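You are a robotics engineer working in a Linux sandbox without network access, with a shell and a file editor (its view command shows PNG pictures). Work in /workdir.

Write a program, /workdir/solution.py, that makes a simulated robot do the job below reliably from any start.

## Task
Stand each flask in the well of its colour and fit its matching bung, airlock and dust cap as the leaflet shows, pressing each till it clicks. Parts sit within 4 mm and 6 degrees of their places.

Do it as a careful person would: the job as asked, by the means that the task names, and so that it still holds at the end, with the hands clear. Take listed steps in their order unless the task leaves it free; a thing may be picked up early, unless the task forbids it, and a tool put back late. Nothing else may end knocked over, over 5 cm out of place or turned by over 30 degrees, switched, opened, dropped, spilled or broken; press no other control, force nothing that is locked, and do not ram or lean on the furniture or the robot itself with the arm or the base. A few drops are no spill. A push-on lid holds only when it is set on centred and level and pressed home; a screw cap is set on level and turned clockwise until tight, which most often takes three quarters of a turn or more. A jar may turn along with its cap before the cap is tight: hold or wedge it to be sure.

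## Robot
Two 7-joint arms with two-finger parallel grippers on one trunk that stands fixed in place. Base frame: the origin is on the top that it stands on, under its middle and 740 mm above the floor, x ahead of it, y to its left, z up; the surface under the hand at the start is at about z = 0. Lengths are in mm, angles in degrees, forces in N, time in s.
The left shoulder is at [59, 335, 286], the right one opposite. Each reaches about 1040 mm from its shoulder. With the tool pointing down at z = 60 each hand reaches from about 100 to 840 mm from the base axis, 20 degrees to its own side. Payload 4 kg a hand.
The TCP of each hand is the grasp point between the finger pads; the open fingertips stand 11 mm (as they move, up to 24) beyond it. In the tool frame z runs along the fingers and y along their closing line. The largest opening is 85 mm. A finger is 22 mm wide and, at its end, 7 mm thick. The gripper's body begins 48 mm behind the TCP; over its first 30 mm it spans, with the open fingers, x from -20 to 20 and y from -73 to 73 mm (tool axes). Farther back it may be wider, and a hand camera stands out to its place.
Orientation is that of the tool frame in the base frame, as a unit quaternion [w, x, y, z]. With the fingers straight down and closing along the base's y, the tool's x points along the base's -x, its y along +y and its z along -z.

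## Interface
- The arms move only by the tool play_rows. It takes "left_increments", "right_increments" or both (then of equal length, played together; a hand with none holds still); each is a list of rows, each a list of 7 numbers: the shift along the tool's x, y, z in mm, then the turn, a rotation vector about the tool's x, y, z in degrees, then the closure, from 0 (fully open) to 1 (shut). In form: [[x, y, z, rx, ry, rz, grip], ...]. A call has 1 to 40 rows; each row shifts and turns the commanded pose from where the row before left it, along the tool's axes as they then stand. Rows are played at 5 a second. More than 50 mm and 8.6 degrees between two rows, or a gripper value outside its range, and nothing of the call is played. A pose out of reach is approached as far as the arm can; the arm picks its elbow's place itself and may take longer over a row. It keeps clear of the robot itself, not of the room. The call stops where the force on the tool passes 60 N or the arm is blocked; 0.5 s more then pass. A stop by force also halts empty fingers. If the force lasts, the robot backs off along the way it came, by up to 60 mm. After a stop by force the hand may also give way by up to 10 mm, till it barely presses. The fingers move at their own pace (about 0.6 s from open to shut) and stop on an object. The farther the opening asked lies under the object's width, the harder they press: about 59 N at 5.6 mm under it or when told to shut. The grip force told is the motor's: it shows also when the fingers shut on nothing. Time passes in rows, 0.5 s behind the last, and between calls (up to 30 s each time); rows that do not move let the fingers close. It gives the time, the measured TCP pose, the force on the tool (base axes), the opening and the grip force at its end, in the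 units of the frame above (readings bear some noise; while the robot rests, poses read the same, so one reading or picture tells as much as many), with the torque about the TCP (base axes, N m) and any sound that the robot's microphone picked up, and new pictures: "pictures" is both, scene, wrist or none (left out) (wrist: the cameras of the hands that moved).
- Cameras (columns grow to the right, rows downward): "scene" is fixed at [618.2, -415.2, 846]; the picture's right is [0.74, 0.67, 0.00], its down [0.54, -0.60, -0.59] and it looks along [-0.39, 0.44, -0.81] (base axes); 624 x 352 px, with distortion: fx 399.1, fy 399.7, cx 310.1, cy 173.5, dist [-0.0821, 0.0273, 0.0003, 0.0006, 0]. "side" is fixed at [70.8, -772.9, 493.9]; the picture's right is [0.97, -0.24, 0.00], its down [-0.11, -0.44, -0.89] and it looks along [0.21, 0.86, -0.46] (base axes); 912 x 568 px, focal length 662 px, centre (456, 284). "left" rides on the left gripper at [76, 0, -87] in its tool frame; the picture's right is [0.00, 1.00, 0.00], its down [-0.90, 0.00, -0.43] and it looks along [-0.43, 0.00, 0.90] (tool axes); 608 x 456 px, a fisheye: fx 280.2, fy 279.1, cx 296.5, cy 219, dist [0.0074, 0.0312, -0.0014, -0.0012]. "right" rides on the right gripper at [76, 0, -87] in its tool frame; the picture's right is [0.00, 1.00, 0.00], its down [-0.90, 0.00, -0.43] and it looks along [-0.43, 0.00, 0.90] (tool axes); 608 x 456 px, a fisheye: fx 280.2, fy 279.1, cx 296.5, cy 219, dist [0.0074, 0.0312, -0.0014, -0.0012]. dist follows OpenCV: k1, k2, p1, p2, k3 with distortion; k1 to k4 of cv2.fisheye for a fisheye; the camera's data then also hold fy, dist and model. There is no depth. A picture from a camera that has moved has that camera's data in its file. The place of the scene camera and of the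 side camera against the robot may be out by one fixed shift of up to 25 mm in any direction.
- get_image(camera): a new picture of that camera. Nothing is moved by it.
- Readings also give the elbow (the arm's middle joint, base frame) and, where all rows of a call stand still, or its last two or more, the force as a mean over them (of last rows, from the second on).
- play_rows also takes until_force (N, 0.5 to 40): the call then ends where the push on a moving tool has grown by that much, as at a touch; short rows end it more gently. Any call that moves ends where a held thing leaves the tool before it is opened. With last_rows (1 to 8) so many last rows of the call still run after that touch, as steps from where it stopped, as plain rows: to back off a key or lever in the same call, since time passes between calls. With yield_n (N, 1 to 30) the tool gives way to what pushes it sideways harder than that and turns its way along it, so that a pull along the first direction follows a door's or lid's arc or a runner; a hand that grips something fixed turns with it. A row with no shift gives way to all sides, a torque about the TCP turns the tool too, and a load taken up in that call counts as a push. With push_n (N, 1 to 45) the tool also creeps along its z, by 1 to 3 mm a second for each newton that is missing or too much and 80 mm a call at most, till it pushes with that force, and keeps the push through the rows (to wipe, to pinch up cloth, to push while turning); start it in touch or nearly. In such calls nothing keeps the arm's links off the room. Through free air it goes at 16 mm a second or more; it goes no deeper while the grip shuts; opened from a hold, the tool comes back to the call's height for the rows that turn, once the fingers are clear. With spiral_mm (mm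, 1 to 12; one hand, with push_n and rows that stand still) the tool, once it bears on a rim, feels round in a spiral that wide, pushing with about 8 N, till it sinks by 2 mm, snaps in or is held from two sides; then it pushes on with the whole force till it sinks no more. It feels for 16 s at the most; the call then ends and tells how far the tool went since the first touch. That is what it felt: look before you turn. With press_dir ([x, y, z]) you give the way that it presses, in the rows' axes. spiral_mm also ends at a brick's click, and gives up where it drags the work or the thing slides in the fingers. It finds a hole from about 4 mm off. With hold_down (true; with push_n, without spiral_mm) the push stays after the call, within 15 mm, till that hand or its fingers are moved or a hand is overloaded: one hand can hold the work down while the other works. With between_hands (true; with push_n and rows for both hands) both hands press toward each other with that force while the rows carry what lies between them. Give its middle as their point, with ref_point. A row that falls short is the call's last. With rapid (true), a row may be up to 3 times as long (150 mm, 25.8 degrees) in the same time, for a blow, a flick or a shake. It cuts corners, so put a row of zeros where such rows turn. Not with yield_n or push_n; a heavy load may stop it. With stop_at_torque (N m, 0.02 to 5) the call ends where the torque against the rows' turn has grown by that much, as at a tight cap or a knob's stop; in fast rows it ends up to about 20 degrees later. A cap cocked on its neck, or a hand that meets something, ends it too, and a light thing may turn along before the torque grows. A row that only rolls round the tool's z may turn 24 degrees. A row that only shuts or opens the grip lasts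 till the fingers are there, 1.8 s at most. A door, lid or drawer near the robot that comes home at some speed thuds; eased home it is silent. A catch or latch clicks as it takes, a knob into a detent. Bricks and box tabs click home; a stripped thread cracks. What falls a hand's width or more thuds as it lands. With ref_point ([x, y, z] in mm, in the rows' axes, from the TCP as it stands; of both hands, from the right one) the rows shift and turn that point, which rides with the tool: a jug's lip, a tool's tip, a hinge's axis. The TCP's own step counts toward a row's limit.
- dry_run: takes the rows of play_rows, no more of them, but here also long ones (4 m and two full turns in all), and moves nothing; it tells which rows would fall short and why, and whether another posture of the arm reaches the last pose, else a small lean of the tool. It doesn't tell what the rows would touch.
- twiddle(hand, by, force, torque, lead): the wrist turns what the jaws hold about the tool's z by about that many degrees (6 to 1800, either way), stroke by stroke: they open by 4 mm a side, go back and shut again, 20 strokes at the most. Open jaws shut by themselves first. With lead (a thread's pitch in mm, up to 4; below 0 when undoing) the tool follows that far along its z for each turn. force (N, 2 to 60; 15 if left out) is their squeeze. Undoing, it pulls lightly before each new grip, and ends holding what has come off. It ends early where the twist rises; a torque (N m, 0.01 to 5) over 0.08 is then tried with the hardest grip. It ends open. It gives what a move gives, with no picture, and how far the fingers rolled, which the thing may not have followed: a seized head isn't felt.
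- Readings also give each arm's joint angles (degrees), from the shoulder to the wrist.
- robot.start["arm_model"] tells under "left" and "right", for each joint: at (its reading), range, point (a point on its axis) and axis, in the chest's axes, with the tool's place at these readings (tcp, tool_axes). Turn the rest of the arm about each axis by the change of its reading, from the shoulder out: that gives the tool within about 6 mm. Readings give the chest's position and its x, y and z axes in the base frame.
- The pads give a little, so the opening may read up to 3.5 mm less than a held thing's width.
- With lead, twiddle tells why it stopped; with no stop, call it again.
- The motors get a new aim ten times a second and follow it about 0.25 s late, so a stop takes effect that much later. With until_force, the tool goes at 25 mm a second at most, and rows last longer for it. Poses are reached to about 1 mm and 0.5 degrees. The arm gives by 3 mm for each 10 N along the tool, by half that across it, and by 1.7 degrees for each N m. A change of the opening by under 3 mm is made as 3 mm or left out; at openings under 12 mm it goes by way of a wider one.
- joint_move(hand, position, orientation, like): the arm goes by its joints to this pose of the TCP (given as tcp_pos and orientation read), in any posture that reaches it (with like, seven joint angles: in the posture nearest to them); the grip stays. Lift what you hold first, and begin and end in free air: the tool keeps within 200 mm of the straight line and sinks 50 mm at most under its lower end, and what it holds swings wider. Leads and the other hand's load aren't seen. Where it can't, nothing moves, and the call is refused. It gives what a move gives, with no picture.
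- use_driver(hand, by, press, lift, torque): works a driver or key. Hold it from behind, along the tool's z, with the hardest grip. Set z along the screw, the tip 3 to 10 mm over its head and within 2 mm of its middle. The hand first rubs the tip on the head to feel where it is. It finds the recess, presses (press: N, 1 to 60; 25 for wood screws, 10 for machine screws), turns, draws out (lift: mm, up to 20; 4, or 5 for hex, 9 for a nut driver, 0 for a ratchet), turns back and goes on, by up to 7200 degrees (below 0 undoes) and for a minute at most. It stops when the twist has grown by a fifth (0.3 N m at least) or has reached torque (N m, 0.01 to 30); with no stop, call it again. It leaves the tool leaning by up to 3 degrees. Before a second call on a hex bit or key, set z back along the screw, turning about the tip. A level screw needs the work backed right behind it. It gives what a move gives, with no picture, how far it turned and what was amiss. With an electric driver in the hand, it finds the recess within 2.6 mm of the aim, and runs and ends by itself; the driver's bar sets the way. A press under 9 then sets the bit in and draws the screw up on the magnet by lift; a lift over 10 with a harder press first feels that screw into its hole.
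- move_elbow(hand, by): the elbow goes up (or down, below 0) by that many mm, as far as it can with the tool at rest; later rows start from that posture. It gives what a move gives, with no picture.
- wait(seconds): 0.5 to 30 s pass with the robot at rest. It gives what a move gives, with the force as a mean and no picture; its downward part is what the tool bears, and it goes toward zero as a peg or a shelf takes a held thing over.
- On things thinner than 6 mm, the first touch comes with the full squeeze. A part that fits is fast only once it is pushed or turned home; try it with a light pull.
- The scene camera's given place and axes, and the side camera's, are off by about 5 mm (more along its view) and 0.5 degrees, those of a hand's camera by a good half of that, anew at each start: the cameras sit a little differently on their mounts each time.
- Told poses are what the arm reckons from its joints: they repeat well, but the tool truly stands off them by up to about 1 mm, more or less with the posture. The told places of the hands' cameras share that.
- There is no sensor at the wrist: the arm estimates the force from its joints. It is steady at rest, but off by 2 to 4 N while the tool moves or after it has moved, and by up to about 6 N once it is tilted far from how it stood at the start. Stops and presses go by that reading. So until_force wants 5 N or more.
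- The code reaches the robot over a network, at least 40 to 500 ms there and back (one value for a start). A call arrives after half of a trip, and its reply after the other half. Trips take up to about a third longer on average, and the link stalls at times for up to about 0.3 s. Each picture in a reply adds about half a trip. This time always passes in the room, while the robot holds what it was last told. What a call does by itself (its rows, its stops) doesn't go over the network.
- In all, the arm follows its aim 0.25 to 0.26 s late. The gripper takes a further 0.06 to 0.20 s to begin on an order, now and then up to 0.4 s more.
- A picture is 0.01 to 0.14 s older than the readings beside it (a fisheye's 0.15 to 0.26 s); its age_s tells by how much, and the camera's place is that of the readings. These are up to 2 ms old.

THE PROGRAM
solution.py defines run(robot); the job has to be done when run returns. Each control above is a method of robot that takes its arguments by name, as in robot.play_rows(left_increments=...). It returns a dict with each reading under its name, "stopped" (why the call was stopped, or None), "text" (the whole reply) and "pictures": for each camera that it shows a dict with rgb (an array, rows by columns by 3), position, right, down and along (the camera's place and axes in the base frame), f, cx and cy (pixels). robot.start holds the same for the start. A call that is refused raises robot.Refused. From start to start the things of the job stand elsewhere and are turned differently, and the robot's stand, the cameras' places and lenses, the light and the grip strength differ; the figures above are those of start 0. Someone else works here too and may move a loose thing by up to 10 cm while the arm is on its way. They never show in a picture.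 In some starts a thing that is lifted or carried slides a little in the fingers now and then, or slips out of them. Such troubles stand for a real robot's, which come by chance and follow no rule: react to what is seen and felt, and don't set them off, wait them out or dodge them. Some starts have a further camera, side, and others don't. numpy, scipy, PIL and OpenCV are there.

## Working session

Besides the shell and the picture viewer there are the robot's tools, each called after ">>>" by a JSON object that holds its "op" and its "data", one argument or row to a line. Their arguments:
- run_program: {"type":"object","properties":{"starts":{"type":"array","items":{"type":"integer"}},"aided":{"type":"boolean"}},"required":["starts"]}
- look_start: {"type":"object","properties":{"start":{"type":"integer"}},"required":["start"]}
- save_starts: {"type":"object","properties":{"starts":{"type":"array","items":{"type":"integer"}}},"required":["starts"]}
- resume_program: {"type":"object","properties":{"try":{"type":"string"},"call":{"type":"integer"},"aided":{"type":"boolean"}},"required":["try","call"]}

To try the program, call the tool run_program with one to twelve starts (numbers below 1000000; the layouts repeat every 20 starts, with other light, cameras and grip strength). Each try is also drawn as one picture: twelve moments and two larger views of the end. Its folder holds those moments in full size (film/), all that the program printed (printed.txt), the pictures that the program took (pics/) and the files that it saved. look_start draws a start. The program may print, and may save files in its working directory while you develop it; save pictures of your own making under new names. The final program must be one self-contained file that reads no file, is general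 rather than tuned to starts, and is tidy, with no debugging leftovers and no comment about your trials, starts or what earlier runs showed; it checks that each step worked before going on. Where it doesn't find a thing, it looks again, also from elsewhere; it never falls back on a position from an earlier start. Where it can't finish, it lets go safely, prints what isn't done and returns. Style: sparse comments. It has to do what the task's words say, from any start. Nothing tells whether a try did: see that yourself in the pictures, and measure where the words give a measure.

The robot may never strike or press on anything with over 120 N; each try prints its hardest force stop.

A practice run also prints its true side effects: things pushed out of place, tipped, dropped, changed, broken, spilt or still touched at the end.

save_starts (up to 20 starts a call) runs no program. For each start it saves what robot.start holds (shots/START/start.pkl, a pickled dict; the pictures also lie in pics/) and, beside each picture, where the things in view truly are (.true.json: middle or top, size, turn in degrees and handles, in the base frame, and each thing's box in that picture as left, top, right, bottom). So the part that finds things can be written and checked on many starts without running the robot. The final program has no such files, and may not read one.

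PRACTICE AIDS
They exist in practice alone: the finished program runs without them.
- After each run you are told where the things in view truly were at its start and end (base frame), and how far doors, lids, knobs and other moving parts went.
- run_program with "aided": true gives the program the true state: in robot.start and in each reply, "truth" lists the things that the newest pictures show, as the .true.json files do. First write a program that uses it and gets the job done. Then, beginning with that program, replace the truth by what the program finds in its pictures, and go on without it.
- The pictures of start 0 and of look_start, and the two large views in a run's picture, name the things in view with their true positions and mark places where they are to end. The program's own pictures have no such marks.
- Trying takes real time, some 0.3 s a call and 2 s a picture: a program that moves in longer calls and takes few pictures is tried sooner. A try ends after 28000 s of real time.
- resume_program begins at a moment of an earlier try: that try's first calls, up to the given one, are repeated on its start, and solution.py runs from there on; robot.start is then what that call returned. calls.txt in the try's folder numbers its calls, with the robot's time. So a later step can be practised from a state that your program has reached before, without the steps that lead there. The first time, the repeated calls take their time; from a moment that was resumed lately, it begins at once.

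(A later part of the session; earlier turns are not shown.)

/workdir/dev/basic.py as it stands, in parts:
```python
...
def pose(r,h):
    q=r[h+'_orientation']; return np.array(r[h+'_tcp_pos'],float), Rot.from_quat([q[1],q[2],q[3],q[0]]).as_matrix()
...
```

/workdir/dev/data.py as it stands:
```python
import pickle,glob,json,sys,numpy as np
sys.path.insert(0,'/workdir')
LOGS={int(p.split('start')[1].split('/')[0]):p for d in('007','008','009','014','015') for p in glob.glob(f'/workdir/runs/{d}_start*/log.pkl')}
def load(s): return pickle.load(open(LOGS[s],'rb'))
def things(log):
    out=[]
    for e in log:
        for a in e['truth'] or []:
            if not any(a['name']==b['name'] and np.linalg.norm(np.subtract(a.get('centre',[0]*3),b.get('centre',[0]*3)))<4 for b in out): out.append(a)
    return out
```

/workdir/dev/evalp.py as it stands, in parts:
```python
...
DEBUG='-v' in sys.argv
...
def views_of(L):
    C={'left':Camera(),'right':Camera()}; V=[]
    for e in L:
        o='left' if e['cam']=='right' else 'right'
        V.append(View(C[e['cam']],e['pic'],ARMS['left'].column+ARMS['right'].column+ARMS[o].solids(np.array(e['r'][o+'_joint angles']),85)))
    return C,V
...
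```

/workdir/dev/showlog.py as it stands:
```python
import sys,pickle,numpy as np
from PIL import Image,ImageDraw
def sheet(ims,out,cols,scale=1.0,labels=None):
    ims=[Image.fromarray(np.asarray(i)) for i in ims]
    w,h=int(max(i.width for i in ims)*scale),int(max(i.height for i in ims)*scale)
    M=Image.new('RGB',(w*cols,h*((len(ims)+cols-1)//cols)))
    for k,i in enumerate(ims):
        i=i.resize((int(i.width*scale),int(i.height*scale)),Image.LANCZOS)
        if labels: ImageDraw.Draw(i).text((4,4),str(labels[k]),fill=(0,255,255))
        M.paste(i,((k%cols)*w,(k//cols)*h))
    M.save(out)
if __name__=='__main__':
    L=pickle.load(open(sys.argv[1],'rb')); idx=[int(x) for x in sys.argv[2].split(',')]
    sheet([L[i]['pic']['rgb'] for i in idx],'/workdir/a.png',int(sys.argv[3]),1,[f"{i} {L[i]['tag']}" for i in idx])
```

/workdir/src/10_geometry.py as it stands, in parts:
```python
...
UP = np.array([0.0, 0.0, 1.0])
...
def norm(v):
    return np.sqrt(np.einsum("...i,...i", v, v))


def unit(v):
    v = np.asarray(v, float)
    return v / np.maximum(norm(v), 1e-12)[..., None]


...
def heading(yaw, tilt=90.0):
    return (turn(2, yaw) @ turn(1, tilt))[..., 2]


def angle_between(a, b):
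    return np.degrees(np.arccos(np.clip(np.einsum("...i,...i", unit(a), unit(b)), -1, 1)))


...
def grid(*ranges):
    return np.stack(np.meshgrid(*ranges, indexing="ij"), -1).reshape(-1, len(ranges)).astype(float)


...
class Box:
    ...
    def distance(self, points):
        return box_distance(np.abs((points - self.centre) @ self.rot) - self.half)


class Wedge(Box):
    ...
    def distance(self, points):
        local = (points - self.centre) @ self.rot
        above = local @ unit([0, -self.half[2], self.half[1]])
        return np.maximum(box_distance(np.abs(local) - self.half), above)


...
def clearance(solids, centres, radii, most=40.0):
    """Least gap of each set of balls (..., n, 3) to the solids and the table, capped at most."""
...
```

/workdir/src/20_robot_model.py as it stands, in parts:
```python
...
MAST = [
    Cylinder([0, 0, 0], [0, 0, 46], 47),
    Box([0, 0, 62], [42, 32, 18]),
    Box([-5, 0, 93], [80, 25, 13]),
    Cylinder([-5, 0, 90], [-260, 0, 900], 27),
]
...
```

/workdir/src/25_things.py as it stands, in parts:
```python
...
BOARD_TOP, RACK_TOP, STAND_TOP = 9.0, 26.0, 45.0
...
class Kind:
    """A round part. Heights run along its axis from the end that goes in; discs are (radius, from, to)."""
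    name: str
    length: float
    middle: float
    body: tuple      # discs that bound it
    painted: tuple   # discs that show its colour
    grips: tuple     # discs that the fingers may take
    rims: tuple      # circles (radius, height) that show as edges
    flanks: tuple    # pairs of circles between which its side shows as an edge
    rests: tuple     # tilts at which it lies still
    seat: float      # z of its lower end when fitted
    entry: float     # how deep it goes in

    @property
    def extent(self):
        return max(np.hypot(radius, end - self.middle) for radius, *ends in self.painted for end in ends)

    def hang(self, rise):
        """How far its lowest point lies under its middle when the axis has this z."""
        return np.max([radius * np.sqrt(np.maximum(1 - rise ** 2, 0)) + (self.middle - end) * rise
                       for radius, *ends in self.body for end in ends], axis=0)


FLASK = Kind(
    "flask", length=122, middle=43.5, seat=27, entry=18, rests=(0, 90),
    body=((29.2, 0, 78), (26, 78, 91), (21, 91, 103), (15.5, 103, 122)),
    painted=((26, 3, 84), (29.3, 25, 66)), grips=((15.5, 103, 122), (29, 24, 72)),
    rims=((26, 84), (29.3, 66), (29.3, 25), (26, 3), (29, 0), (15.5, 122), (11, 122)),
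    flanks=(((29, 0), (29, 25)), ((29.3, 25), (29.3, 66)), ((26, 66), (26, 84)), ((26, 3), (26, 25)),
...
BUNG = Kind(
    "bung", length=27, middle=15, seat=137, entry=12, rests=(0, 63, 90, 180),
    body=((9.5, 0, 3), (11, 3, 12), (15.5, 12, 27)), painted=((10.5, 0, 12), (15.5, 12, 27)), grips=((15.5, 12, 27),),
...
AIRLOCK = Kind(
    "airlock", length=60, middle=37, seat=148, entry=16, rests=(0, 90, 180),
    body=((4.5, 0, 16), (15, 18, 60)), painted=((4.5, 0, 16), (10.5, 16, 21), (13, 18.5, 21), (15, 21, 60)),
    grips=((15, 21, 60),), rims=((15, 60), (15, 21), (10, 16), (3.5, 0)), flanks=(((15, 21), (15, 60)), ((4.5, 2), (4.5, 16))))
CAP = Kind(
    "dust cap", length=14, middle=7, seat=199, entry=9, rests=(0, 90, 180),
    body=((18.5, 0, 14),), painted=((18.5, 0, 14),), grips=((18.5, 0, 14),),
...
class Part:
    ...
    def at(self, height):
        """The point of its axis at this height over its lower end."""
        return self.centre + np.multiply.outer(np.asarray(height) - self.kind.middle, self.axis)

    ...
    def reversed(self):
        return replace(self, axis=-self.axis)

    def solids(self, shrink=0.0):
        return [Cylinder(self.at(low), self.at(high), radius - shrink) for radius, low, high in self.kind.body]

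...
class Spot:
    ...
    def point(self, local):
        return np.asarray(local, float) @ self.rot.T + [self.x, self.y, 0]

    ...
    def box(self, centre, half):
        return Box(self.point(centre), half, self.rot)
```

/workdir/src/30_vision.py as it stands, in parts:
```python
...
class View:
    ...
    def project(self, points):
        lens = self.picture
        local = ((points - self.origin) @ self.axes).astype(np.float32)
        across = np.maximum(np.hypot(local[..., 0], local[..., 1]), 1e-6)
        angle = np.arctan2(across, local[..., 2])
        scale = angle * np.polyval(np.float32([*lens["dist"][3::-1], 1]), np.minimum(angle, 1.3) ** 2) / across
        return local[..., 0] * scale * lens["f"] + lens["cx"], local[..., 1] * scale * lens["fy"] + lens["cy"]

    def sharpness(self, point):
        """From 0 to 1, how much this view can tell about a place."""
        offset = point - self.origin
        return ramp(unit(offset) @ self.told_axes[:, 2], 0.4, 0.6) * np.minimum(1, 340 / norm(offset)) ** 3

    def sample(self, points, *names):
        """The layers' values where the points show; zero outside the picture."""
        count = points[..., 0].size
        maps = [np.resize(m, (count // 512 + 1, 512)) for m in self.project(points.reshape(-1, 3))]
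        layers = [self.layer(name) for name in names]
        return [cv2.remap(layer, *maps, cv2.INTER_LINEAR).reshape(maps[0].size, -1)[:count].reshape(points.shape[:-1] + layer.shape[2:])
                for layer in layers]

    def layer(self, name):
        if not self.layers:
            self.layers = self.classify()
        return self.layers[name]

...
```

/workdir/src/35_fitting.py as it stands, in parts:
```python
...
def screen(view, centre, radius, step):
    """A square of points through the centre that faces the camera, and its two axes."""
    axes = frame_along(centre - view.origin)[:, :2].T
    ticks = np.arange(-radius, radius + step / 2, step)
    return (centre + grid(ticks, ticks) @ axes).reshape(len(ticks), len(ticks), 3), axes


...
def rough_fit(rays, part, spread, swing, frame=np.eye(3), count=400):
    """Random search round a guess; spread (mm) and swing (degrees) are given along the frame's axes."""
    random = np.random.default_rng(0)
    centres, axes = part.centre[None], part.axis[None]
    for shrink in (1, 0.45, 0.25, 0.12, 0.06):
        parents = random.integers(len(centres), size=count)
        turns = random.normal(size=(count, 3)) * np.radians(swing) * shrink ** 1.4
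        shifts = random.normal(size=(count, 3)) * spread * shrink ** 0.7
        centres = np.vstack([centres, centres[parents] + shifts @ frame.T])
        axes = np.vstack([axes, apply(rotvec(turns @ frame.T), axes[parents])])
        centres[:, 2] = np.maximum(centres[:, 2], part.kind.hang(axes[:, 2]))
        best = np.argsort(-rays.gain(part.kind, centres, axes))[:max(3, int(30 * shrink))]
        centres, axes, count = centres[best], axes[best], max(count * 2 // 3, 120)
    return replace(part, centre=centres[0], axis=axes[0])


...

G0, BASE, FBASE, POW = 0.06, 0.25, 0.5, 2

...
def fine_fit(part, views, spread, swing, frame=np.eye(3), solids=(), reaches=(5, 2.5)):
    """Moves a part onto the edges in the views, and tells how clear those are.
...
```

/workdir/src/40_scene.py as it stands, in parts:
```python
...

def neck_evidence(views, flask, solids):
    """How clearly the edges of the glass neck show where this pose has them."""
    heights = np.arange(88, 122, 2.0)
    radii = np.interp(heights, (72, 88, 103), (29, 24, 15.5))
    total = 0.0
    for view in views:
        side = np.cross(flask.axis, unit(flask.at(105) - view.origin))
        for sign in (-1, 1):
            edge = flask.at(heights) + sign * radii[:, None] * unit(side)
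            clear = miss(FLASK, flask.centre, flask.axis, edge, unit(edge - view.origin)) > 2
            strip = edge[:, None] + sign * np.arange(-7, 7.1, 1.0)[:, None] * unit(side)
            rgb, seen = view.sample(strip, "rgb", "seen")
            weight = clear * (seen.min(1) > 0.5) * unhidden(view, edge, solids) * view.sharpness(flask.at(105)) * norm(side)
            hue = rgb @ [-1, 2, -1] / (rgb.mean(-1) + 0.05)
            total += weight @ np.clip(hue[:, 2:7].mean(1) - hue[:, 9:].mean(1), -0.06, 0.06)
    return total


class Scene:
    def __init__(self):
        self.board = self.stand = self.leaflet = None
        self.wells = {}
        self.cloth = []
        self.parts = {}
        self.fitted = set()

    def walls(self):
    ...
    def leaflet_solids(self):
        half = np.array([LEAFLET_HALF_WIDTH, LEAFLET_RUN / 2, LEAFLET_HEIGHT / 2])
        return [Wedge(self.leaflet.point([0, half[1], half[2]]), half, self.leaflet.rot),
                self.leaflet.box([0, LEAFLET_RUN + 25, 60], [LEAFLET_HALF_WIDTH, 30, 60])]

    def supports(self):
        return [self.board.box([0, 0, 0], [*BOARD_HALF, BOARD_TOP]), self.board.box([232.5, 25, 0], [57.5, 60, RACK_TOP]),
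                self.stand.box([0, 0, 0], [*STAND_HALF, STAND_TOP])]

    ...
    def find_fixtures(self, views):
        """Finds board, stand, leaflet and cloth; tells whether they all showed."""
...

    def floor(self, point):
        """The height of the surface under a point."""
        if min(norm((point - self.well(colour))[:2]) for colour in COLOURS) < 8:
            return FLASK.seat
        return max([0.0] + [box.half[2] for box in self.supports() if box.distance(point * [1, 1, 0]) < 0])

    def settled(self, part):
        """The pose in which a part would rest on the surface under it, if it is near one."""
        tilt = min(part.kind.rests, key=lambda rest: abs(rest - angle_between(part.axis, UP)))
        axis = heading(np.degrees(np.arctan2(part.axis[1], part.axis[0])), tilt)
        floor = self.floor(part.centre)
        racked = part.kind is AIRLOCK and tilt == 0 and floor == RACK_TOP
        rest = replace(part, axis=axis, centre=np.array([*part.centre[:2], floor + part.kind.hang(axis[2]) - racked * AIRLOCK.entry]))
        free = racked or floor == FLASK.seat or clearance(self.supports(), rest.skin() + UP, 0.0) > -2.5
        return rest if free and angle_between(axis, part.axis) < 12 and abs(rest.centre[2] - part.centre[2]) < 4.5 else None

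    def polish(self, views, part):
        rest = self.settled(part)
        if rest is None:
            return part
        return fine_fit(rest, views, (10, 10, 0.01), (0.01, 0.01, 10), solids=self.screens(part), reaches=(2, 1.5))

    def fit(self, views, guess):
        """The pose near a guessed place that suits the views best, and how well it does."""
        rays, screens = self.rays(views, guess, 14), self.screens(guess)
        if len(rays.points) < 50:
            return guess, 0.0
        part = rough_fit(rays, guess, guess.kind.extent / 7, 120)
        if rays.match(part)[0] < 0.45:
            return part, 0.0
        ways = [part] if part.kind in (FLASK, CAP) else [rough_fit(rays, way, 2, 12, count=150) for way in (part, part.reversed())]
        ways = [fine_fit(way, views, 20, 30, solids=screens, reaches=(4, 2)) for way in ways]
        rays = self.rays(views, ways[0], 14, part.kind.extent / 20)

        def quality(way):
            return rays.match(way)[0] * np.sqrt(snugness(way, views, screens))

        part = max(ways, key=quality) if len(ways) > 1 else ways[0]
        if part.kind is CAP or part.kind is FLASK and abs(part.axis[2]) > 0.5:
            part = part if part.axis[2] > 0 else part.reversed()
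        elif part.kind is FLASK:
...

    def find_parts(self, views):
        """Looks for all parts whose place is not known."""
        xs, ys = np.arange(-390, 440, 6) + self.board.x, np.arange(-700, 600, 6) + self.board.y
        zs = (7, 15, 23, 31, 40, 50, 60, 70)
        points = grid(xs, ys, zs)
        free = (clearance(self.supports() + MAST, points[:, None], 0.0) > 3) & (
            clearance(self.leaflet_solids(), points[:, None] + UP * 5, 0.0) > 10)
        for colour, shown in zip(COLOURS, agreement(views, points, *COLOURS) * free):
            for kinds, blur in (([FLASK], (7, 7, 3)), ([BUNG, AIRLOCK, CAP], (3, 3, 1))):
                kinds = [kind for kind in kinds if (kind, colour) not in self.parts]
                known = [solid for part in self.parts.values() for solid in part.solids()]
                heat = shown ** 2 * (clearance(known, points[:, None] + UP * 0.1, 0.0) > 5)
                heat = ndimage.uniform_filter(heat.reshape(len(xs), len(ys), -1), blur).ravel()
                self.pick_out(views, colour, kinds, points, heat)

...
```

```bash
cd /workdir && python3 - <<'E'
import re
p='src/25_things.py'; s=open(p).read()
s=s.replace("rests: tuple     # tilts at which it lies still","rests: tuple     # (tilt, height of its middle) in which it lies still")
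s=s.replace("rests=(0, 90),","rests=((0, 43.5), (92, 28)),")
s=s.replace("rests=(0, 63, 90, 180),","rests=((0, 15), (63, 14.7), (90, 15.5), (180, 12)),")
s=s.replace('''seat=148, entry=16, rests=(0, 90, 180),''','''seat=148, entry=16, rests=((90, 15), (180, 23)),''')
s=s.replace('''seat=199, entry=9, rests=(0, 90, 180),''','''seat=199, entry=9, rests=((0, 7), (90, 18.5), (180, 7)),''')
open(p,'w').write(s)
p='src/35_fitting.py'; s=open(p).read()
s=s.replace("G0, BASE, FBASE, POW = 0.06, 0.25, 0.5, 2","G0, BASE, FBASE, POW = 0.05, 0.25, 0.7, 2")
s=s.replace('''        centres[:, 2] = np.maximum(centres[:, 2], part.kind.hang(axes[:, 2]))
''','''        centres[:, 2] = np.maximum(centres[:, 2], part.kind.hang(axes[:, 2]) - 3)
''')
open(p,'w').write(s)
p='src/40_scene.py'; s=open(p).read()
a=s.index("def neck_evidence"); b=s.index("class Scene")
s=s[:a]+s[b:]
a=s.index("    def floor(self, point)"); b=s.index("    def find_parts")
s=s[:a]+'''    def floor(self, point):
        """The height of the surface under a point."""
        return max([0.0] + [box.half[2] for box in self.supports() if box.distance(point * [1, 1, 0]) < 0])

    def rest_poses(self, part):
        """The ways in which a part may lie still near this pose."""
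        floor, rests = self.floor(part.centre), part.kind.rests
        if part.kind is FLASK and floor == STAND_TOP:
            rests += ((0, FLASK.middle - FLASK.entry),)
        if part.kind is AIRLOCK and floor == RACK_TOP:
            rests += ((0, AIRLOCK.middle - AIRLOCK.entry),)
        yaw = np.degrees(np.arctan2(part.axis[1], part.axis[0]))
        return [replace(part, axis=heading(yaw + back, tilt), centre=np.array([*part.centre[:2], floor + height]))
                for tilt, height in rests if abs(floor + height - part.centre[2]) < 0.45 * part.kind.extent
                for back in ((0, 180) if tilt % 180 else (0,))]

    def leans(self, part):
        """Whether a part touches two things or more, as one does that lies aslant."""
        skin = part.skin()
        others = [other.solids() for key, other in self.parts.items() if key != (part.kind, part.colour)]
        groups = [[solid] for solid in self.supports() + self.cloth] + [self.leaflet_solids(), MAST] + others
        gaps = [skin[:, 2].min()] + [min(solid.distance(skin).min() for solid in group) for group in groups]
        return np.sum(np.array(gaps) < 3.5) > 1 and min(gaps[:4]) > -5

    def fit(self, views, guess):
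        """The pose near a guessed place that suits the views best, and how well it does."""
        rays, screens = self.rays(views, guess, 14), self.screens(guess)
        if len(rays.points) < 50:
            return guess, 0.0
        loose = rough_fit(rays, guess, guess.kind.extent / 7, 120)
        match = rays.match(loose)[0]
        if match < 0.45:
            return loose, 0.0
        rays, fits = self.rays(views, loose, 14, loose.kind.extent / 16), []
        for rest in self.rest_poses(loose):
            rest = rough_fit(rays, rest, np.array([3, 3, 0]), (0, 0, 40), count=120)
            if rays.match(rest)[0] > match - 0.15:
                rest, clarity = fine_fit(rest, views, (10, 10, 0.2), (0, 0, 20), solids=screens)
                sunk = clearance(self.supports(), rest.skin(), 0.0) < -4 and rest.axis[2] < 0.99
                fits.append((rest, clarity * (0.7 if sunk else 1)))
        for way in (loose, loose.reversed()):
            way = rough_fit(rays, way, 2, 12, count=120)
            way, clarity = fine_fit(way, views, 20, 30, solids=screens, reaches=(5, 3, 2))
            fits.append((way, clarity * (0.95 if self.leans(way) else 0.75)))
        if DEBUG: print("      ", guess.kind.name, round(match, 2), [(round(angle_between(w.axis, UP)), round(np.degrees(np.arctan2(w.axis[1], w.axis[0]))), round(rays.match(w)[0], 2), round(c, 2)) for w, c in fits])
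        return max(((way, np.sqrt(clarity * rays.match(way)[0] ** 2)) for way, clarity in fits), key=lambda fit: fit[1])

'''+s[b:]
open(p,'w').write(s)
E
export OMP_NUM_THREADS=1; python3 dev/evalp.py -v 29 2>&1 | cut -c1-260
```

```text
29 True [0.24 0.94 0.75] board [-1.2 -0.8 -0.2] stand [-0.3 -0.   0.2] leaf [-0.3 -2.1 -0.4] 18 0.27 [array([ 3.33,  1.63, -2.34, -0.06,  0.02, -0.33]), array([ 2.57, -0.81, -5.8 , -0.29, -0.03,  0.19])] {'yellow': np.float64(-88.0), 'green': np.float64(0.0), 
       flask 0.77 [(92, -90, 0.78, 0.42), (92, 90, 0.79, 0.42), (90, -89, 0.78, 0.41), (91, 90, 0.79, 0.32)]
   seed yellow [406. 416.  31.] 0.91 [('flask', 0.51)]
       flask 0.68 [(0, -145, 0.61, 0.3), (24, 132, 0.73, 0.27), (119, -83, 0.71, 0.25)]
   seed yellow [394. 404.  70.] 0.74 [('flask', 0.38)]
   seed yellow [ 430. -130.   23.] 0.59 [('flask', 0.0)]
   seed yellow [118.  14.   7.] 0.48 [('flask', 0.0)]
       bung 0.65 [(0, 154, 0.61, 0.29), (63, 91, 0.61, 0.27), (63, -122, 0.62, 0.27), (90, 81, 0.6, 0.28), (90, -94, 0.63, 0.3), (158, 3, 0.63, 0.24), (36, -132, 0.63, 0.22)]
       airlock 0.77 [(90, -100, 0.81, 0.43), (90, 80, 0.71, 0.34), (91, -100, 0.82, 0.33), (108, 74, 0.7, 0.23)]
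       dust cap 0.66 [(0, -163, 0.61, 0.27), (90, 158, 0.61, 0.28), (90, -19, 0.61, 0.32), (180, -22, 0.61, 0.3), (79, 165, 0.66, 0.24), (92, -5, 0.61, 0.25)]
   seed yellow [ 430. -118.   23.] 0.94 [('bung', 0.35), ('airlock', 0.54), ('dust cap', 0.34)]
       bung 0.86 [(0, 15, 0.85, 0.63), (63, 12, 0.79, 0.44), (63, 22, 0.79, 0.44), (90, -10, 0.78, 0.38), (90, -156, 0.79, 0.44), (180, 10, 0.71, 0.4), (3, 15, 0.86, 0.48), (177, -150, 0.83, 0.38)]
       airlock 0.71 [(180, -157, 0.59, 0.23), (143, -161, 0.72, 0.31), (45, 19, 0.65, 0.26)]
       dust cap 0.76 [(90, 172, 0.75, 0.37), (90, -8, 0.75, 0.33), (107, 150, 0.77, 0.3), (76, -42, 0.73, 0.27)]
   seed yellow [124. -70.  15.] 0.93 [('bung', 0.67), ('airlock', 0.4), ('dust cap', 0.45)]
   seed yellow [394. 398.  70.] 0.93 [('bung', 0.0), ('airlock', 0.0), ('dust cap', 0.0)]
   seed yellow [388. 416.  60.] 0.84 [('bung', 0.0), ('airlock', 0.0), ('dust cap', 0.0)]
       bung 0.61 [(100, -88, 0.63, 0.22), (114, 74, 0.59, 0.22)]
       airlock 0.76 [(90, -100, 0.81, 0.43), (90, 80, 0.71, 0.34), (64, -110, 0.78, 0.27), (105, 75, 0.7, 0.24)]
       dust cap 0.63 [(79, -17, 0.55, 0.24), (101, 161, 0.56, 0.22)]
   seed yellow [ 418. -124.   50.] 0.84 [('bung', 0.3), ('airlock', 0.54), ('dust cap', 0.27)]
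   seed yellow [412. 410.  70.] 0.83 [('bung', 0.0), ('airlock', 0.0), ('dust cap', 0.0)]
       flask 0.75 [(0, -64, 0.71, 0.44), (4, -52, 0.72, 0.34), (157, 135, 0.73, 0.32)]
   seed green [202. 332.  70.] 0.85 [('flask', 0.47)]
   seed green [ 418. -214.   23.] 0.61 [('flask', 0.0)]
   seed green [ 226. -232.   23.] 0.57 [('flask', 0.0)]
   seed green [268. 152.  23.] 0.49 [('flask', 0.0)]
       bung 0.91 [(0, -51, 0.92, 0.71), (90, 111, 0.84, 0.46), (90, -97, 0.82, 0.42), (178, 141, 0.91, 0.44), (2, -54, 0.91, 0.53)]
       airlock 0.79 [(180, -127, 0.73, 0.32), (173, 142, 0.79, 0.34), (29, -48, 0.7, 0.29)]
       dust cap 0.85 [(90, 116, 0.76, 0.37), (90, -74, 0.76, 0.35), (121, 171, 0.86, 0.34), (60, -12, 0.85, 0.32)]
   seed green [268. 146.  40.] 0.98 [('bung', 0.77), ('airlock', 0.46), ('dust cap', 0.5)]
       bung 0.65 [(0, 133, 0.64, 0.38), (63, -56, 0.62, 0.31), (63, 128, 0.65, 0.35), (90, -37, 0.65, 0.39), (90, 129, 0.63, 0.35), (180, -106, 0.62, 0.36), (87, -40, 0.65, 0.28), (55, 135, 0.65, 0.27)]
       airlock 0.84 [(90, -47, 0.85, 0.48), (90, 134, 0.76, 0.39), (93, -48, 0.86, 0.47), (83, 132, 0.78, 0.32)]
       dust cap 0.62 [(0, -39, 0.6, 0.26), (90, 53, 0.58, 0.38), (90, -127, 0.61, 0.38), (180, -177, 0.6, 0.34), (96, 49, 0.62, 0.28), (83, -126, 0.63, 0.28)]
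   seed green [ 418. -208.   23.] 0.95 [('bung', 0.4), ('airlock', 0.59), ('dust cap', 0.38)]
       bung 0.8 [(0, -130, 0.69, 0.31), (63, 52, 0.75, 0.28), (63, 40, 0.75, 0.3), (90, -163, 0.69, 0.34), (90, 20, 0.66, 0.33), (180, -93, 0.69, 0.3), (132, -151, 0.77, 0.25), (27, 36, 0.72, 0.24)]
       airlock 0.76 [(90, -87, 0.61, 0.22), (90, -8, 0.63, 0.23), (180, 161, 0.67, 0.25), (148, -159, 0.73, 0.24), (56, 58, 0.65, 0.22)]
       dust cap 0.9 [(0, 135, 0.89, 0.57), (180, -113, 0.89, 0.57), (173, -119, 0.88, 0.42), (3, 141, 0.89, 0.43)]
   seed green [ 238. -232.   23.] 0.93 [('bung', 0.41), ('airlock', 0.36), ('dust cap', 0.67)]
       flask 0.6 [(0, -155, 0.59, 0.46), (6, -137, 0.61, 0.35), (166, -9, 0.52, 0.28)]
   seed red [394. 260.  70.] 0.7 [('flask', 0.4)]
   seed red [244. -34.  23.] 0.58 [('flask', 0.0)]
   seed red [ 244. -166.   23.] 0.52 [('flask', 0.0)]
       flask 0.61 [(0, -154, 0.59, 0.46), (6, -141, 0.61, 0.35), (166, -8, 0.54, 0.28)]
   seed red [400. 266.  50.] 0.5 [('flask', 0.4)]
       bung 0.83 [(0, 25, 0.73, 0.3), (63, 75, 0.79, 0.29), (63, 21, 0.8, 0.3), (90, -140, 0.72, 0.31), (90, 78, 0.64, 0.27), (180, -157, 0.75, 0.31), (126, -164, 0.81, 0.26), (11, 24, 0.75, 0.26)]
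       airlock 0.75 [(90, 99, 0.62, 0.22), (90, 96, 0.61, 0.22), (180, -148, 0.68, 0.22), (155, -164, 0.72, 0.22), (36, 59, 0.7, 0.22)]
       dust cap 0.92 [(0, -9, 0.91, 0.62), (180, -166, 0.91, 0.59), (1, 152, 0.91, 0.46), (174, -161, 0.91, 0.44)]
   seed red [244. -28.  23.] 0.98 [('bung', 0.44), ('airlock', 0.34), ('dust cap', 0.72)]
       bung 0.69 [(0, -120, 0.63, 0.33), (63, 63, 0.66, 0.33), (63, -106, 0.61, 0.3), (90, 62, 0.65, 0.31), (90, -99, 0.64, 0.34), (180, 38, 0.65, 0.35), (120, 62, 0.63, 0.25), (20, -96, 0.66, 0.25)]
       airlock 0.75 [(90, 63, 0.76, 0.41), (90, -115, 0.66, 0.31), (180, 129, 0.58, 0.25), (88, 62, 0.75, 0.3), (103, -117, 0.68, 0.24)]
       dust cap 0.7 [(0, -87, 0.61, 0.24), (90, 165, 0.57, 0.31), (90, -38, 0.59, 0.31), (180, 38, 0.62, 0.31), (59, 153, 0.7, 0.29), (120, -29, 0.7, 0.32)]
   seed red [ 238. -178.   31.] 0.97 [('bung', 0.38), ('airlock', 0.49), ('dust cap', 0.4)]
       bung 0.86 [(0, -19, 0.8, 0.47), (63, 57, 0.79, 0.45), (63, 6, 0.81, 0.47), (90, 176, 0.85, 0.65), (90, 34, 0.78, 0.39), (180, 25, 0.75, 0.45), (86, 176, 0.85, 0.49), (88, -4, 0.67, 0.37)]
       airlock 0.71 [(90, 170, 0.55, 0.27), (90, -11, 0.57, 0.32), (180, -100, 0.61, 0.28), (148, 138, 0.7, 0.29), (45, -35, 0.67, 0.28)]
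       dust cap 0.81 [(90, -80, 0.73, 0.38), (90, 103, 0.73, 0.41), (126, -113, 0.79, 0.35), (42, 60, 0.8, 0.32)]
   seed red [172. 176.  15.] 0.93 [('bung', 0.69), ('airlock', 0.37), ('dust cap', 0.47)]
       bung 0.55 [(149, 123, 0.51, 0.19), (32, -81, 0.55, 0.19)]
       airlock 0.61 [(30, -3, 0.62, 0.2), (158, -93, 0.62, 0.22)]
       dust cap 0.64 [(159, 19, 0.6, 0.2), (17, -98, 0.62, 0.19)]
   seed red [388. 242.  70.] 0.87 [('bung', 0.24), ('airlock', 0.29), ('dust cap', 0.27)]
       bung 0.49 [(10, 77, 0.52, 0.17), (112, 151, 0.46, 0.15)]
       airlock 0.6 [(29, -2, 0.62, 0.2), (159, -92, 0.61, 0.22)]
       dust cap 0.55 [(42, -132, 0.61, 0.19), (145, 49, 0.61, 0.2)]
   seed red [400. 272.  60.] 0.84 [('bung', 0.21), ('airlock', 0.29), ('dust cap', 0.27)]
       bung 0.51 [(27, -90, 0.54, 0.19), (178, 70, 0.52, 0.19)]
       airlock 0.61 [(30, -2, 0.62, 0.19), (159, -96, 0.62, 0.21)]
       dust cap 0.6 [(18, -165, 0.61, 0.19), (153, 78, 0.53, 0.2)]
   seed red [382. 260.  60.] 0.77 [('bung', 0.23), ('airlock', 0.28), ('dust cap', 0.26)]
n 10 t 3 79
     yellow flask     [-0.4  1.9  0.3] tilt 92.0 92 match 0.78
     yellow bung      [-0.5  1.2 -0.5] tilt 0.0 0 match 0.84
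     yellow airlock   [-0.3  0.4 -0.2] tilt 90.0 90 match 0.80
     green flask      [-0.4  1.1 -0. ] tilt 0.0 0 match 0.71
     green bung       [-0.4  0.5 -0.8] tilt 0.0 0 match 0.91
     green dust cap   [-0.7  1.3 -0. ] tilt 0.0 0 match 0.89
     green airlock    [-1.4  0.6 -0.8] tilt 93.2 90 match 0.85
     red dust cap     [-0.3  0.1 -0.1] tilt 0.0 0 match 0.91
     red bung         [ 0.2  0.3 -0.5] tilt 90.0 90 match 0.85
     red airlock      [-0.5 -0.7 -0.2] tilt 90.0 90 match 0.74
```

```bash
cd /workdir && cat > dev/t.py <<'E'
import sys; sys.path.insert(0,'dev')
from evalp import *
import evalp
from showlog import sheet
ims=[];lab=[]
for s in (29,33,34,35,25):
    L=load(s); T=things(L); C,V=views_of(L)
    for t in T:
        if t['name'].endswith('flask') and t['tilt']>10:
            c=np.array(t['centre']); vs=sorted(V,key=lambda v:-v.sharpness(c)*(unit(c-v.origin)@v.axes[:,2]))[:5]
            for v in vs:
                pts,_=screen(v,c,80,160/259); u,w=v.project(pts[:260,:260]); ims.append(cv2.remap(v.picture['rgb'],np.float32(u),np.float32(w),cv2.INTER_CUBIC)); lab.append(f'{s} d={norm(c-v.origin):.0f}')
sheet(ims,'a.png',5,1,lab)
E
python3 dev/t.py
```

```text
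(no output)
```

View /workdir/a.png

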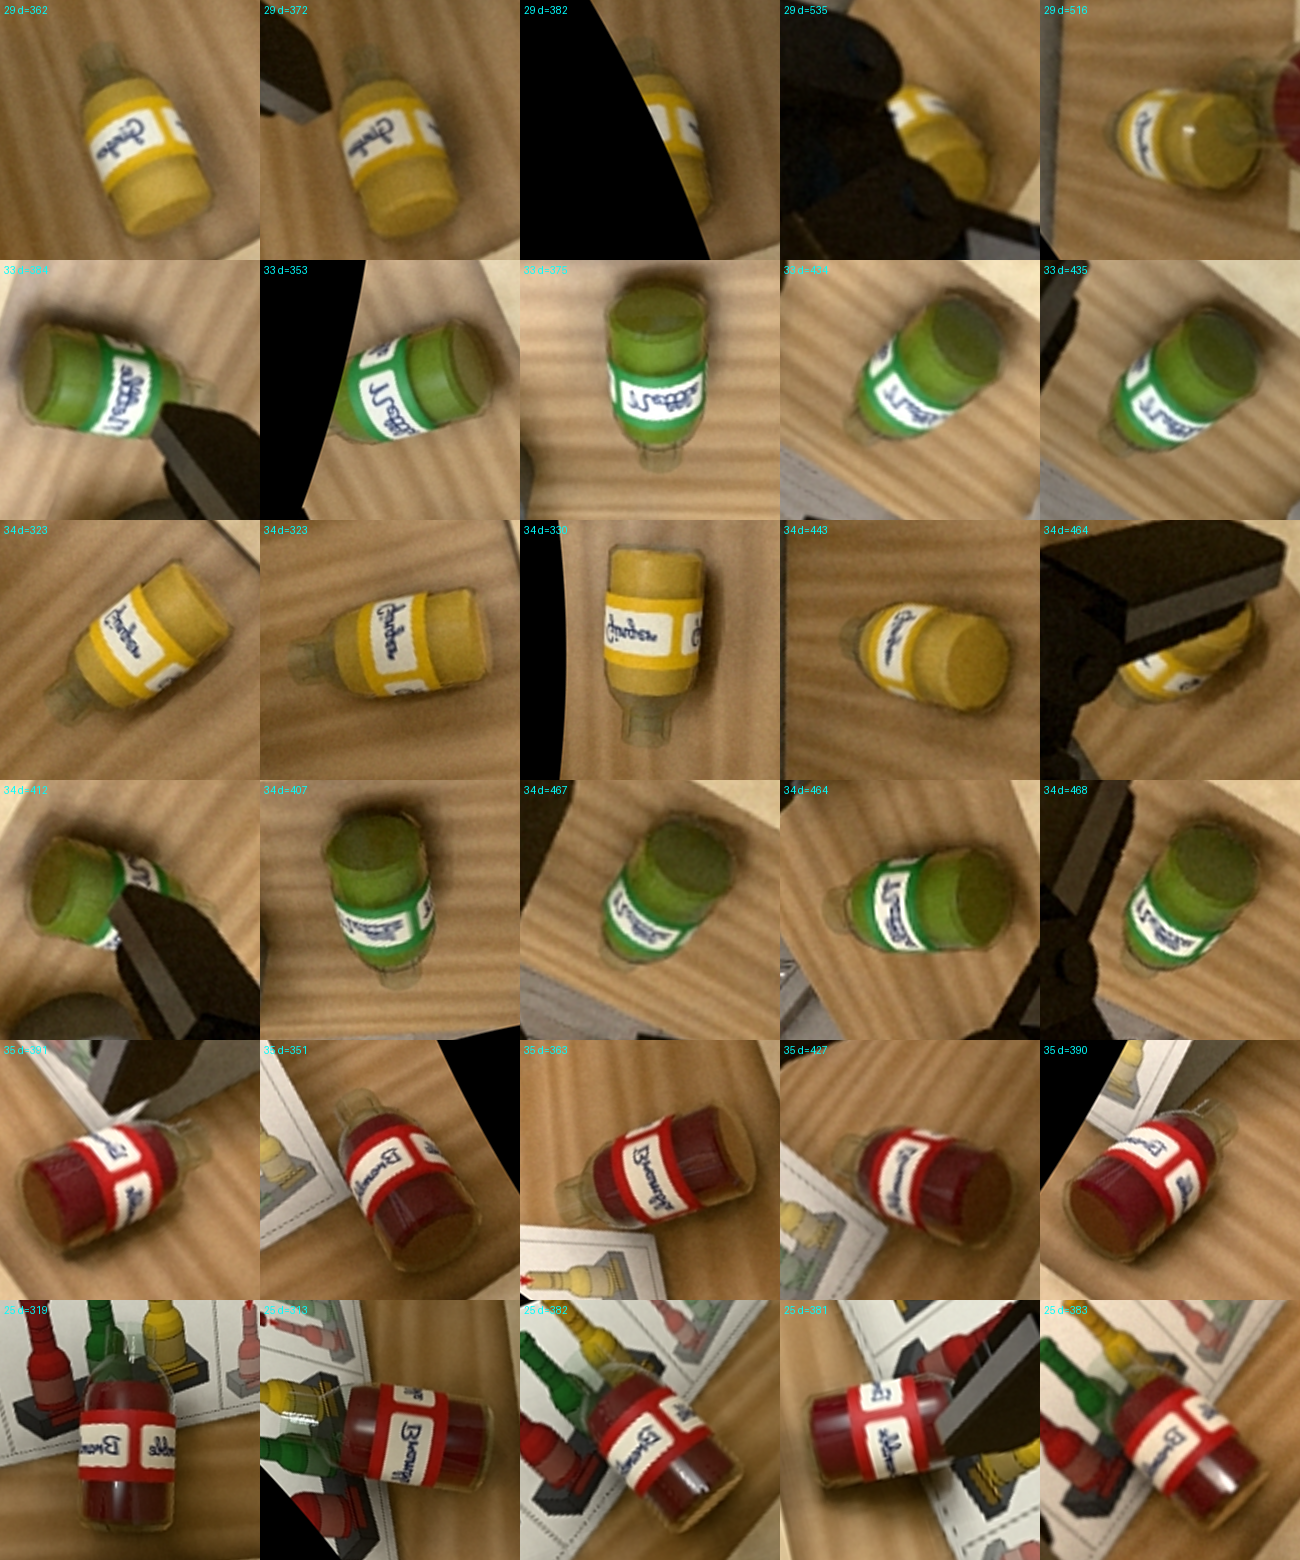

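```bash
cd /workdir && cat > dev/t.py <<'E'
import sys; sys.path.insert(0,'dev')
from evalp import *
import evalp
from showlog import sheet
ims=[];lab=[]
for s in (34,35,33,30,38,29):
    L=load(s); T=things(L); C,V=views_of(L); S=Scene(); S.find_fixtures(V)
    for t in T:
        if t['name'].endswith('flask') and t['tilt']>10:
            c=np.array(t['centre']); 
            col=dict(g='yellow',n='green',b='red')[t['name'][0]]
            best=None
            ax=heading(t['yaw']+90,92)
            res=[fine_fit(Part(FLASK,col,c-17.5*a,a),V,(1,1,.2),(0,0,2)) for a in (heading(t['yaw']+90,92),heading(t['yaw']-90,92))]
            p,cl=max(res,key=lambda r:r[1]); print(s,t['name'],t['yaw'],[round(r[1],2) for r in res])
            v=max(V,key=lambda v:v.sharpness(c)*norm(np.cross(unit(c-v.origin),p.axis))**4*(v.sample(p.at(np.arange(0,122,10)),'seen')[0].mean()>.95))
            side=unit(np.cross(p.axis,c-v.origin)); g=grid(np.arange(135,-10,-.25),np.arange(-40,40,.25)); pts=(p.at(g[:,0])+g[:,1:]*side).reshape(580,320,3)
            u,w=v.project(pts); im=cv2.remap(v.picture['rgb'],np.float32(u),np.float32(w),cv2.INTER_CUBIC)
            print('   ratio',(im[80:110,130:190].mean((0,1))/np.r_[im[60:110,40:80],im[60:110,240:280]].mean((0,1))).round(2),'angle',angle_between(p.axis,c-v.origin).round())
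            for h in range(0,130,10): im[(135-h)*4,::8]=255
            for y in range(-30,31,10): im[::8,160+4*y]=255
            ims.append(im); lab.append(s)
sheet(ims,'a.png',4,1,lab)
E
python3 dev/t.py
```

```text
34 ginger flask 8.0 [0.46, 0.3]
   ratio [0.76 0.85 0.82] angle 77.0
34 nettle flask 86.0 [0.46, 0.33]
   ratio [0.84 0.93 0.82] angle 60.0
35 bramble flask 97.0 [0.32, 0.45]
   ratio [0.71 0.69 0.52] angle 64.0
33 nettle flask -94.0 [0.32, 0.44]
   ratio [1.09 1.2  1.16] angle 60.0
30 ginger flask -6.0 [0.44, 0.28]
   ratio [0.74 0.85 0.78] angle 74.0
38 ginger flask -5.0 [0.43, 0.27]
   ratio [0.66 0.73 0.66] angle 71.0
38 nettle flask -78.0 [0.32, 0.46]
   ratio [0.78 0.85 0.69] angle 73.0
29 ginger flask 176.0 [0.31, 0.42]
   ratio [0.69 0.75 0.66] angle 65.0
```

View /workdir/a.png

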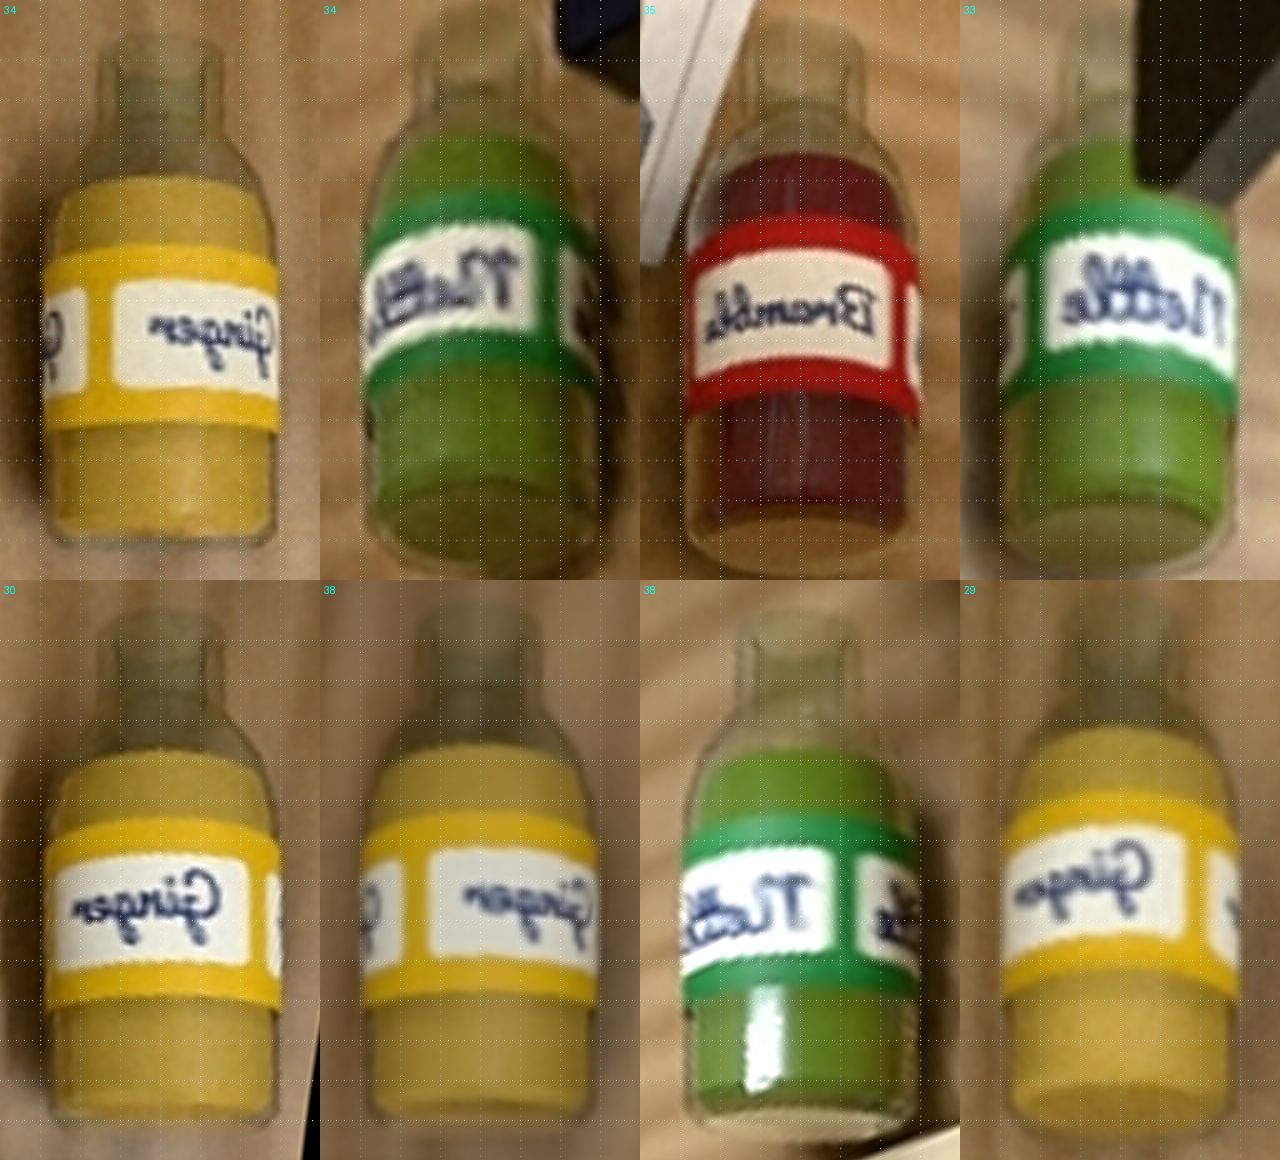

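```bash
cd /workdir && cat > dev/t.py <<'E'
import sys; sys.path.insert(0,'dev')
from evalp import *
import evalp
from showlog import sheet
R,H=np.arange(0,36,.25),np.arange(-6,128,.25); M={}; SIL={}
for s in (20,22,24,26,27,28,31,32,36,37,39):
    L=load(s); T=things(L); C,V=views_of(L); S=Scene(); S.find_fixtures(V)
    for t in T:
        if t['name'].endswith('flask') and t['tilt']==0:
            c=np.array(t['centre'])-[0,0,61]; col=t['name'][0]
            for v in V:
                if v.sharpness(c+[0,0,60])<.5 or v.sample(c+np.outer(np.arange(0,122,10),UP),'seen')[0].mean()<.95: continue
                az=np.degrees(np.arctan2(*(v.origin-c)[1::-1]))
                if angle_between(v.origin-c-60*UP,UP)<25: continue
                im=v.layer('rgb'); g=np.sqrt((cv2.Sobel(im,-1,1,0)**2+cv2.Sobel(im,-1,0,1)**2).sum(-1))/8/(norm(im)+.25); v.layers['g']=g/(g+.05)
                G=grid(H,R)
                for a in np.arange(-80,81,10):
                    M.setdefault(col,[]).append(v.sample(c+G[:,:1]*UP+G[:,1:]*heading(az+a),'g')[0].reshape(len(H),-1).astype('f2'))
                M[col]=[np.sum(M[col],0,dtype='f4')]
ims=[]
for k in M:
    m=M[k][0]; m=(m-m.min())/(m.max()-m.min()); im=cv2.resize(np.uint8(m[::-1]*255),None,fx=2,fy=2); im=np.dstack([im]*3)
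    for h in range(0,125,10): im[int((128-h)*8)-1,::6]=(255,0,0)
    for r in range(10,35,10): im[::6,r*8]=(255,0,0)
    ims.append(im)
    mx=ndimage.maximum_filter(m,9); pk=np.argwhere((m==mx)&(m>.45)); print(k,[(float(R[j]),float(H[i]),round(float(m[i,j]),2)) for i,j in pk])
    print('   r=29.3',[(float(H[i])) for i in range(1,len(H)-1) if m[i,117]==m[max(i-6,0):i+7,117].max() and m[i,117]>.4])
sheet(ims,'a.png',3,1)
E
python3 dev/t.py
```

```text
g [(22.5, -6.0, 0.78), (1.25, -3.75, 0.76), (29.0, 2.5, 0.78), (0.0, 14.5, 0.78), (17.0, 18.5, 0.92), (0.0, 21.75, 0.76), (20.5, 24.5, 0.91), (22.5, 27.0, 0.91), (1.25, 31.25, 0.84), (29.0, 34.25, 0.97), (0.25, 39.0, 0.5), (28.75, 49.0, 0.94), (28.75, 59.0, 1.0), (29.75, 67.75, 0.78), (29.0, 75.5, 0.62), (24.75, 84.5, 0.86), (0.0, 102.0, 0.65), (16.25, 103.0, 0.47), (11.5, 110.75, 0.58), (0.0, 113.75, 0.48), (16.75, 114.0, 0.58), (11.75, 114.75, 0.57), (11.25, 120.5, 0.62), (16.25, 120.75, 0.6), (0.0, 121.0, 0.53), (0.5, 123.25, 0.54), (2.25, 124.25, 0.54), (16.5, 124.5, 0.63), (2.5, 127.75, 0.53)]
   r=29.3 [3.0, 10.0, 26.75, 34.75, 45.75, 49.5, 59.75, 67.0, 76.0, 89.0]
n [(27.5, -0.25, 0.73), (0.0, 3.75, 0.86), (0.0, 9.5, 0.88), (3.75, 10.0, 0.85), (8.25, 14.0, 0.86), (12.75, 17.25, 0.88), (0.0, 19.75, 0.78), (23.75, 21.5, 0.82), (0.0, 23.0, 0.79), (26.0, 23.75, 0.82), (12.0, 24.5, 0.83), (21.5, 25.25, 0.91), (28.5, 26.5, 0.82), (0.75, 29.0, 0.8), (25.75, 30.0, 0.93), (21.5, 30.5, 0.87), (17.0, 34.0, 0.8), (29.0, 34.0, 0.93), (23.5, 34.25, 0.87), (25.75, 36.75, 0.87), (10.75, 39.0, 0.76), (26.75, 43.5, 0.85), (23.5, 46.5, 0.8), (25.75, 49.25, 0.81), (28.0, 51.0, 0.81), (29.0, 59.75, 1.0), (29.75, 67.5, 0.76), (25.0, 84.75, 0.7), (0.75, 115.0, 0.52), (11.75, 115.0, 0.48), (16.25, 117.0, 0.47), (11.25, 120.0, 0.49), (16.0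, 124.25, 0.51)]
   r=29.3 [2.25, 10.25, 27.5, 34.25, 41.0, 46.25, 52.75, 60.0, 67.0, 89.25]
b [(4.0, 0.75, 0.82), (25.25, 4.75, 0.81), (5.0, 11.75, 0.79), (15.0, 18.5, 0.81), (0.0, 25.25, 0.7), (16.75, 27.5, 0.78), (28.75, 33.75, 0.93), (0.5, 34.5, 0.59), (11.25, 39.5, 0.62), (26.25, 39.5, 0.86), (29.0, 59.75, 1.0), (25.25, 63.0, 0.63), (29.5, 68.5, 0.74), (28.75, 81.25, 0.47), (25.0, 85.25, 0.55), (16.0, 102.5, 0.54), (0.0, 102.75, 0.53), (1.75, 105.25, 0.53), (2.0, 111.25, 0.48), (16.75, 111.25, 0.48), (9.0, 112.75, 0.5), (11.5, 113.5, 0.51), (0.0, 115.0, 0.54), (16.25, 118.25, 0.49), (9.75, 119.25, 0.58), (16.25, 125.25, 0.54)]
   r=29.3 [2.75, 11.25, 27.0, 34.75, 43.25, 47.5, 60.25, 68.25, 81.5, 89.25]
```

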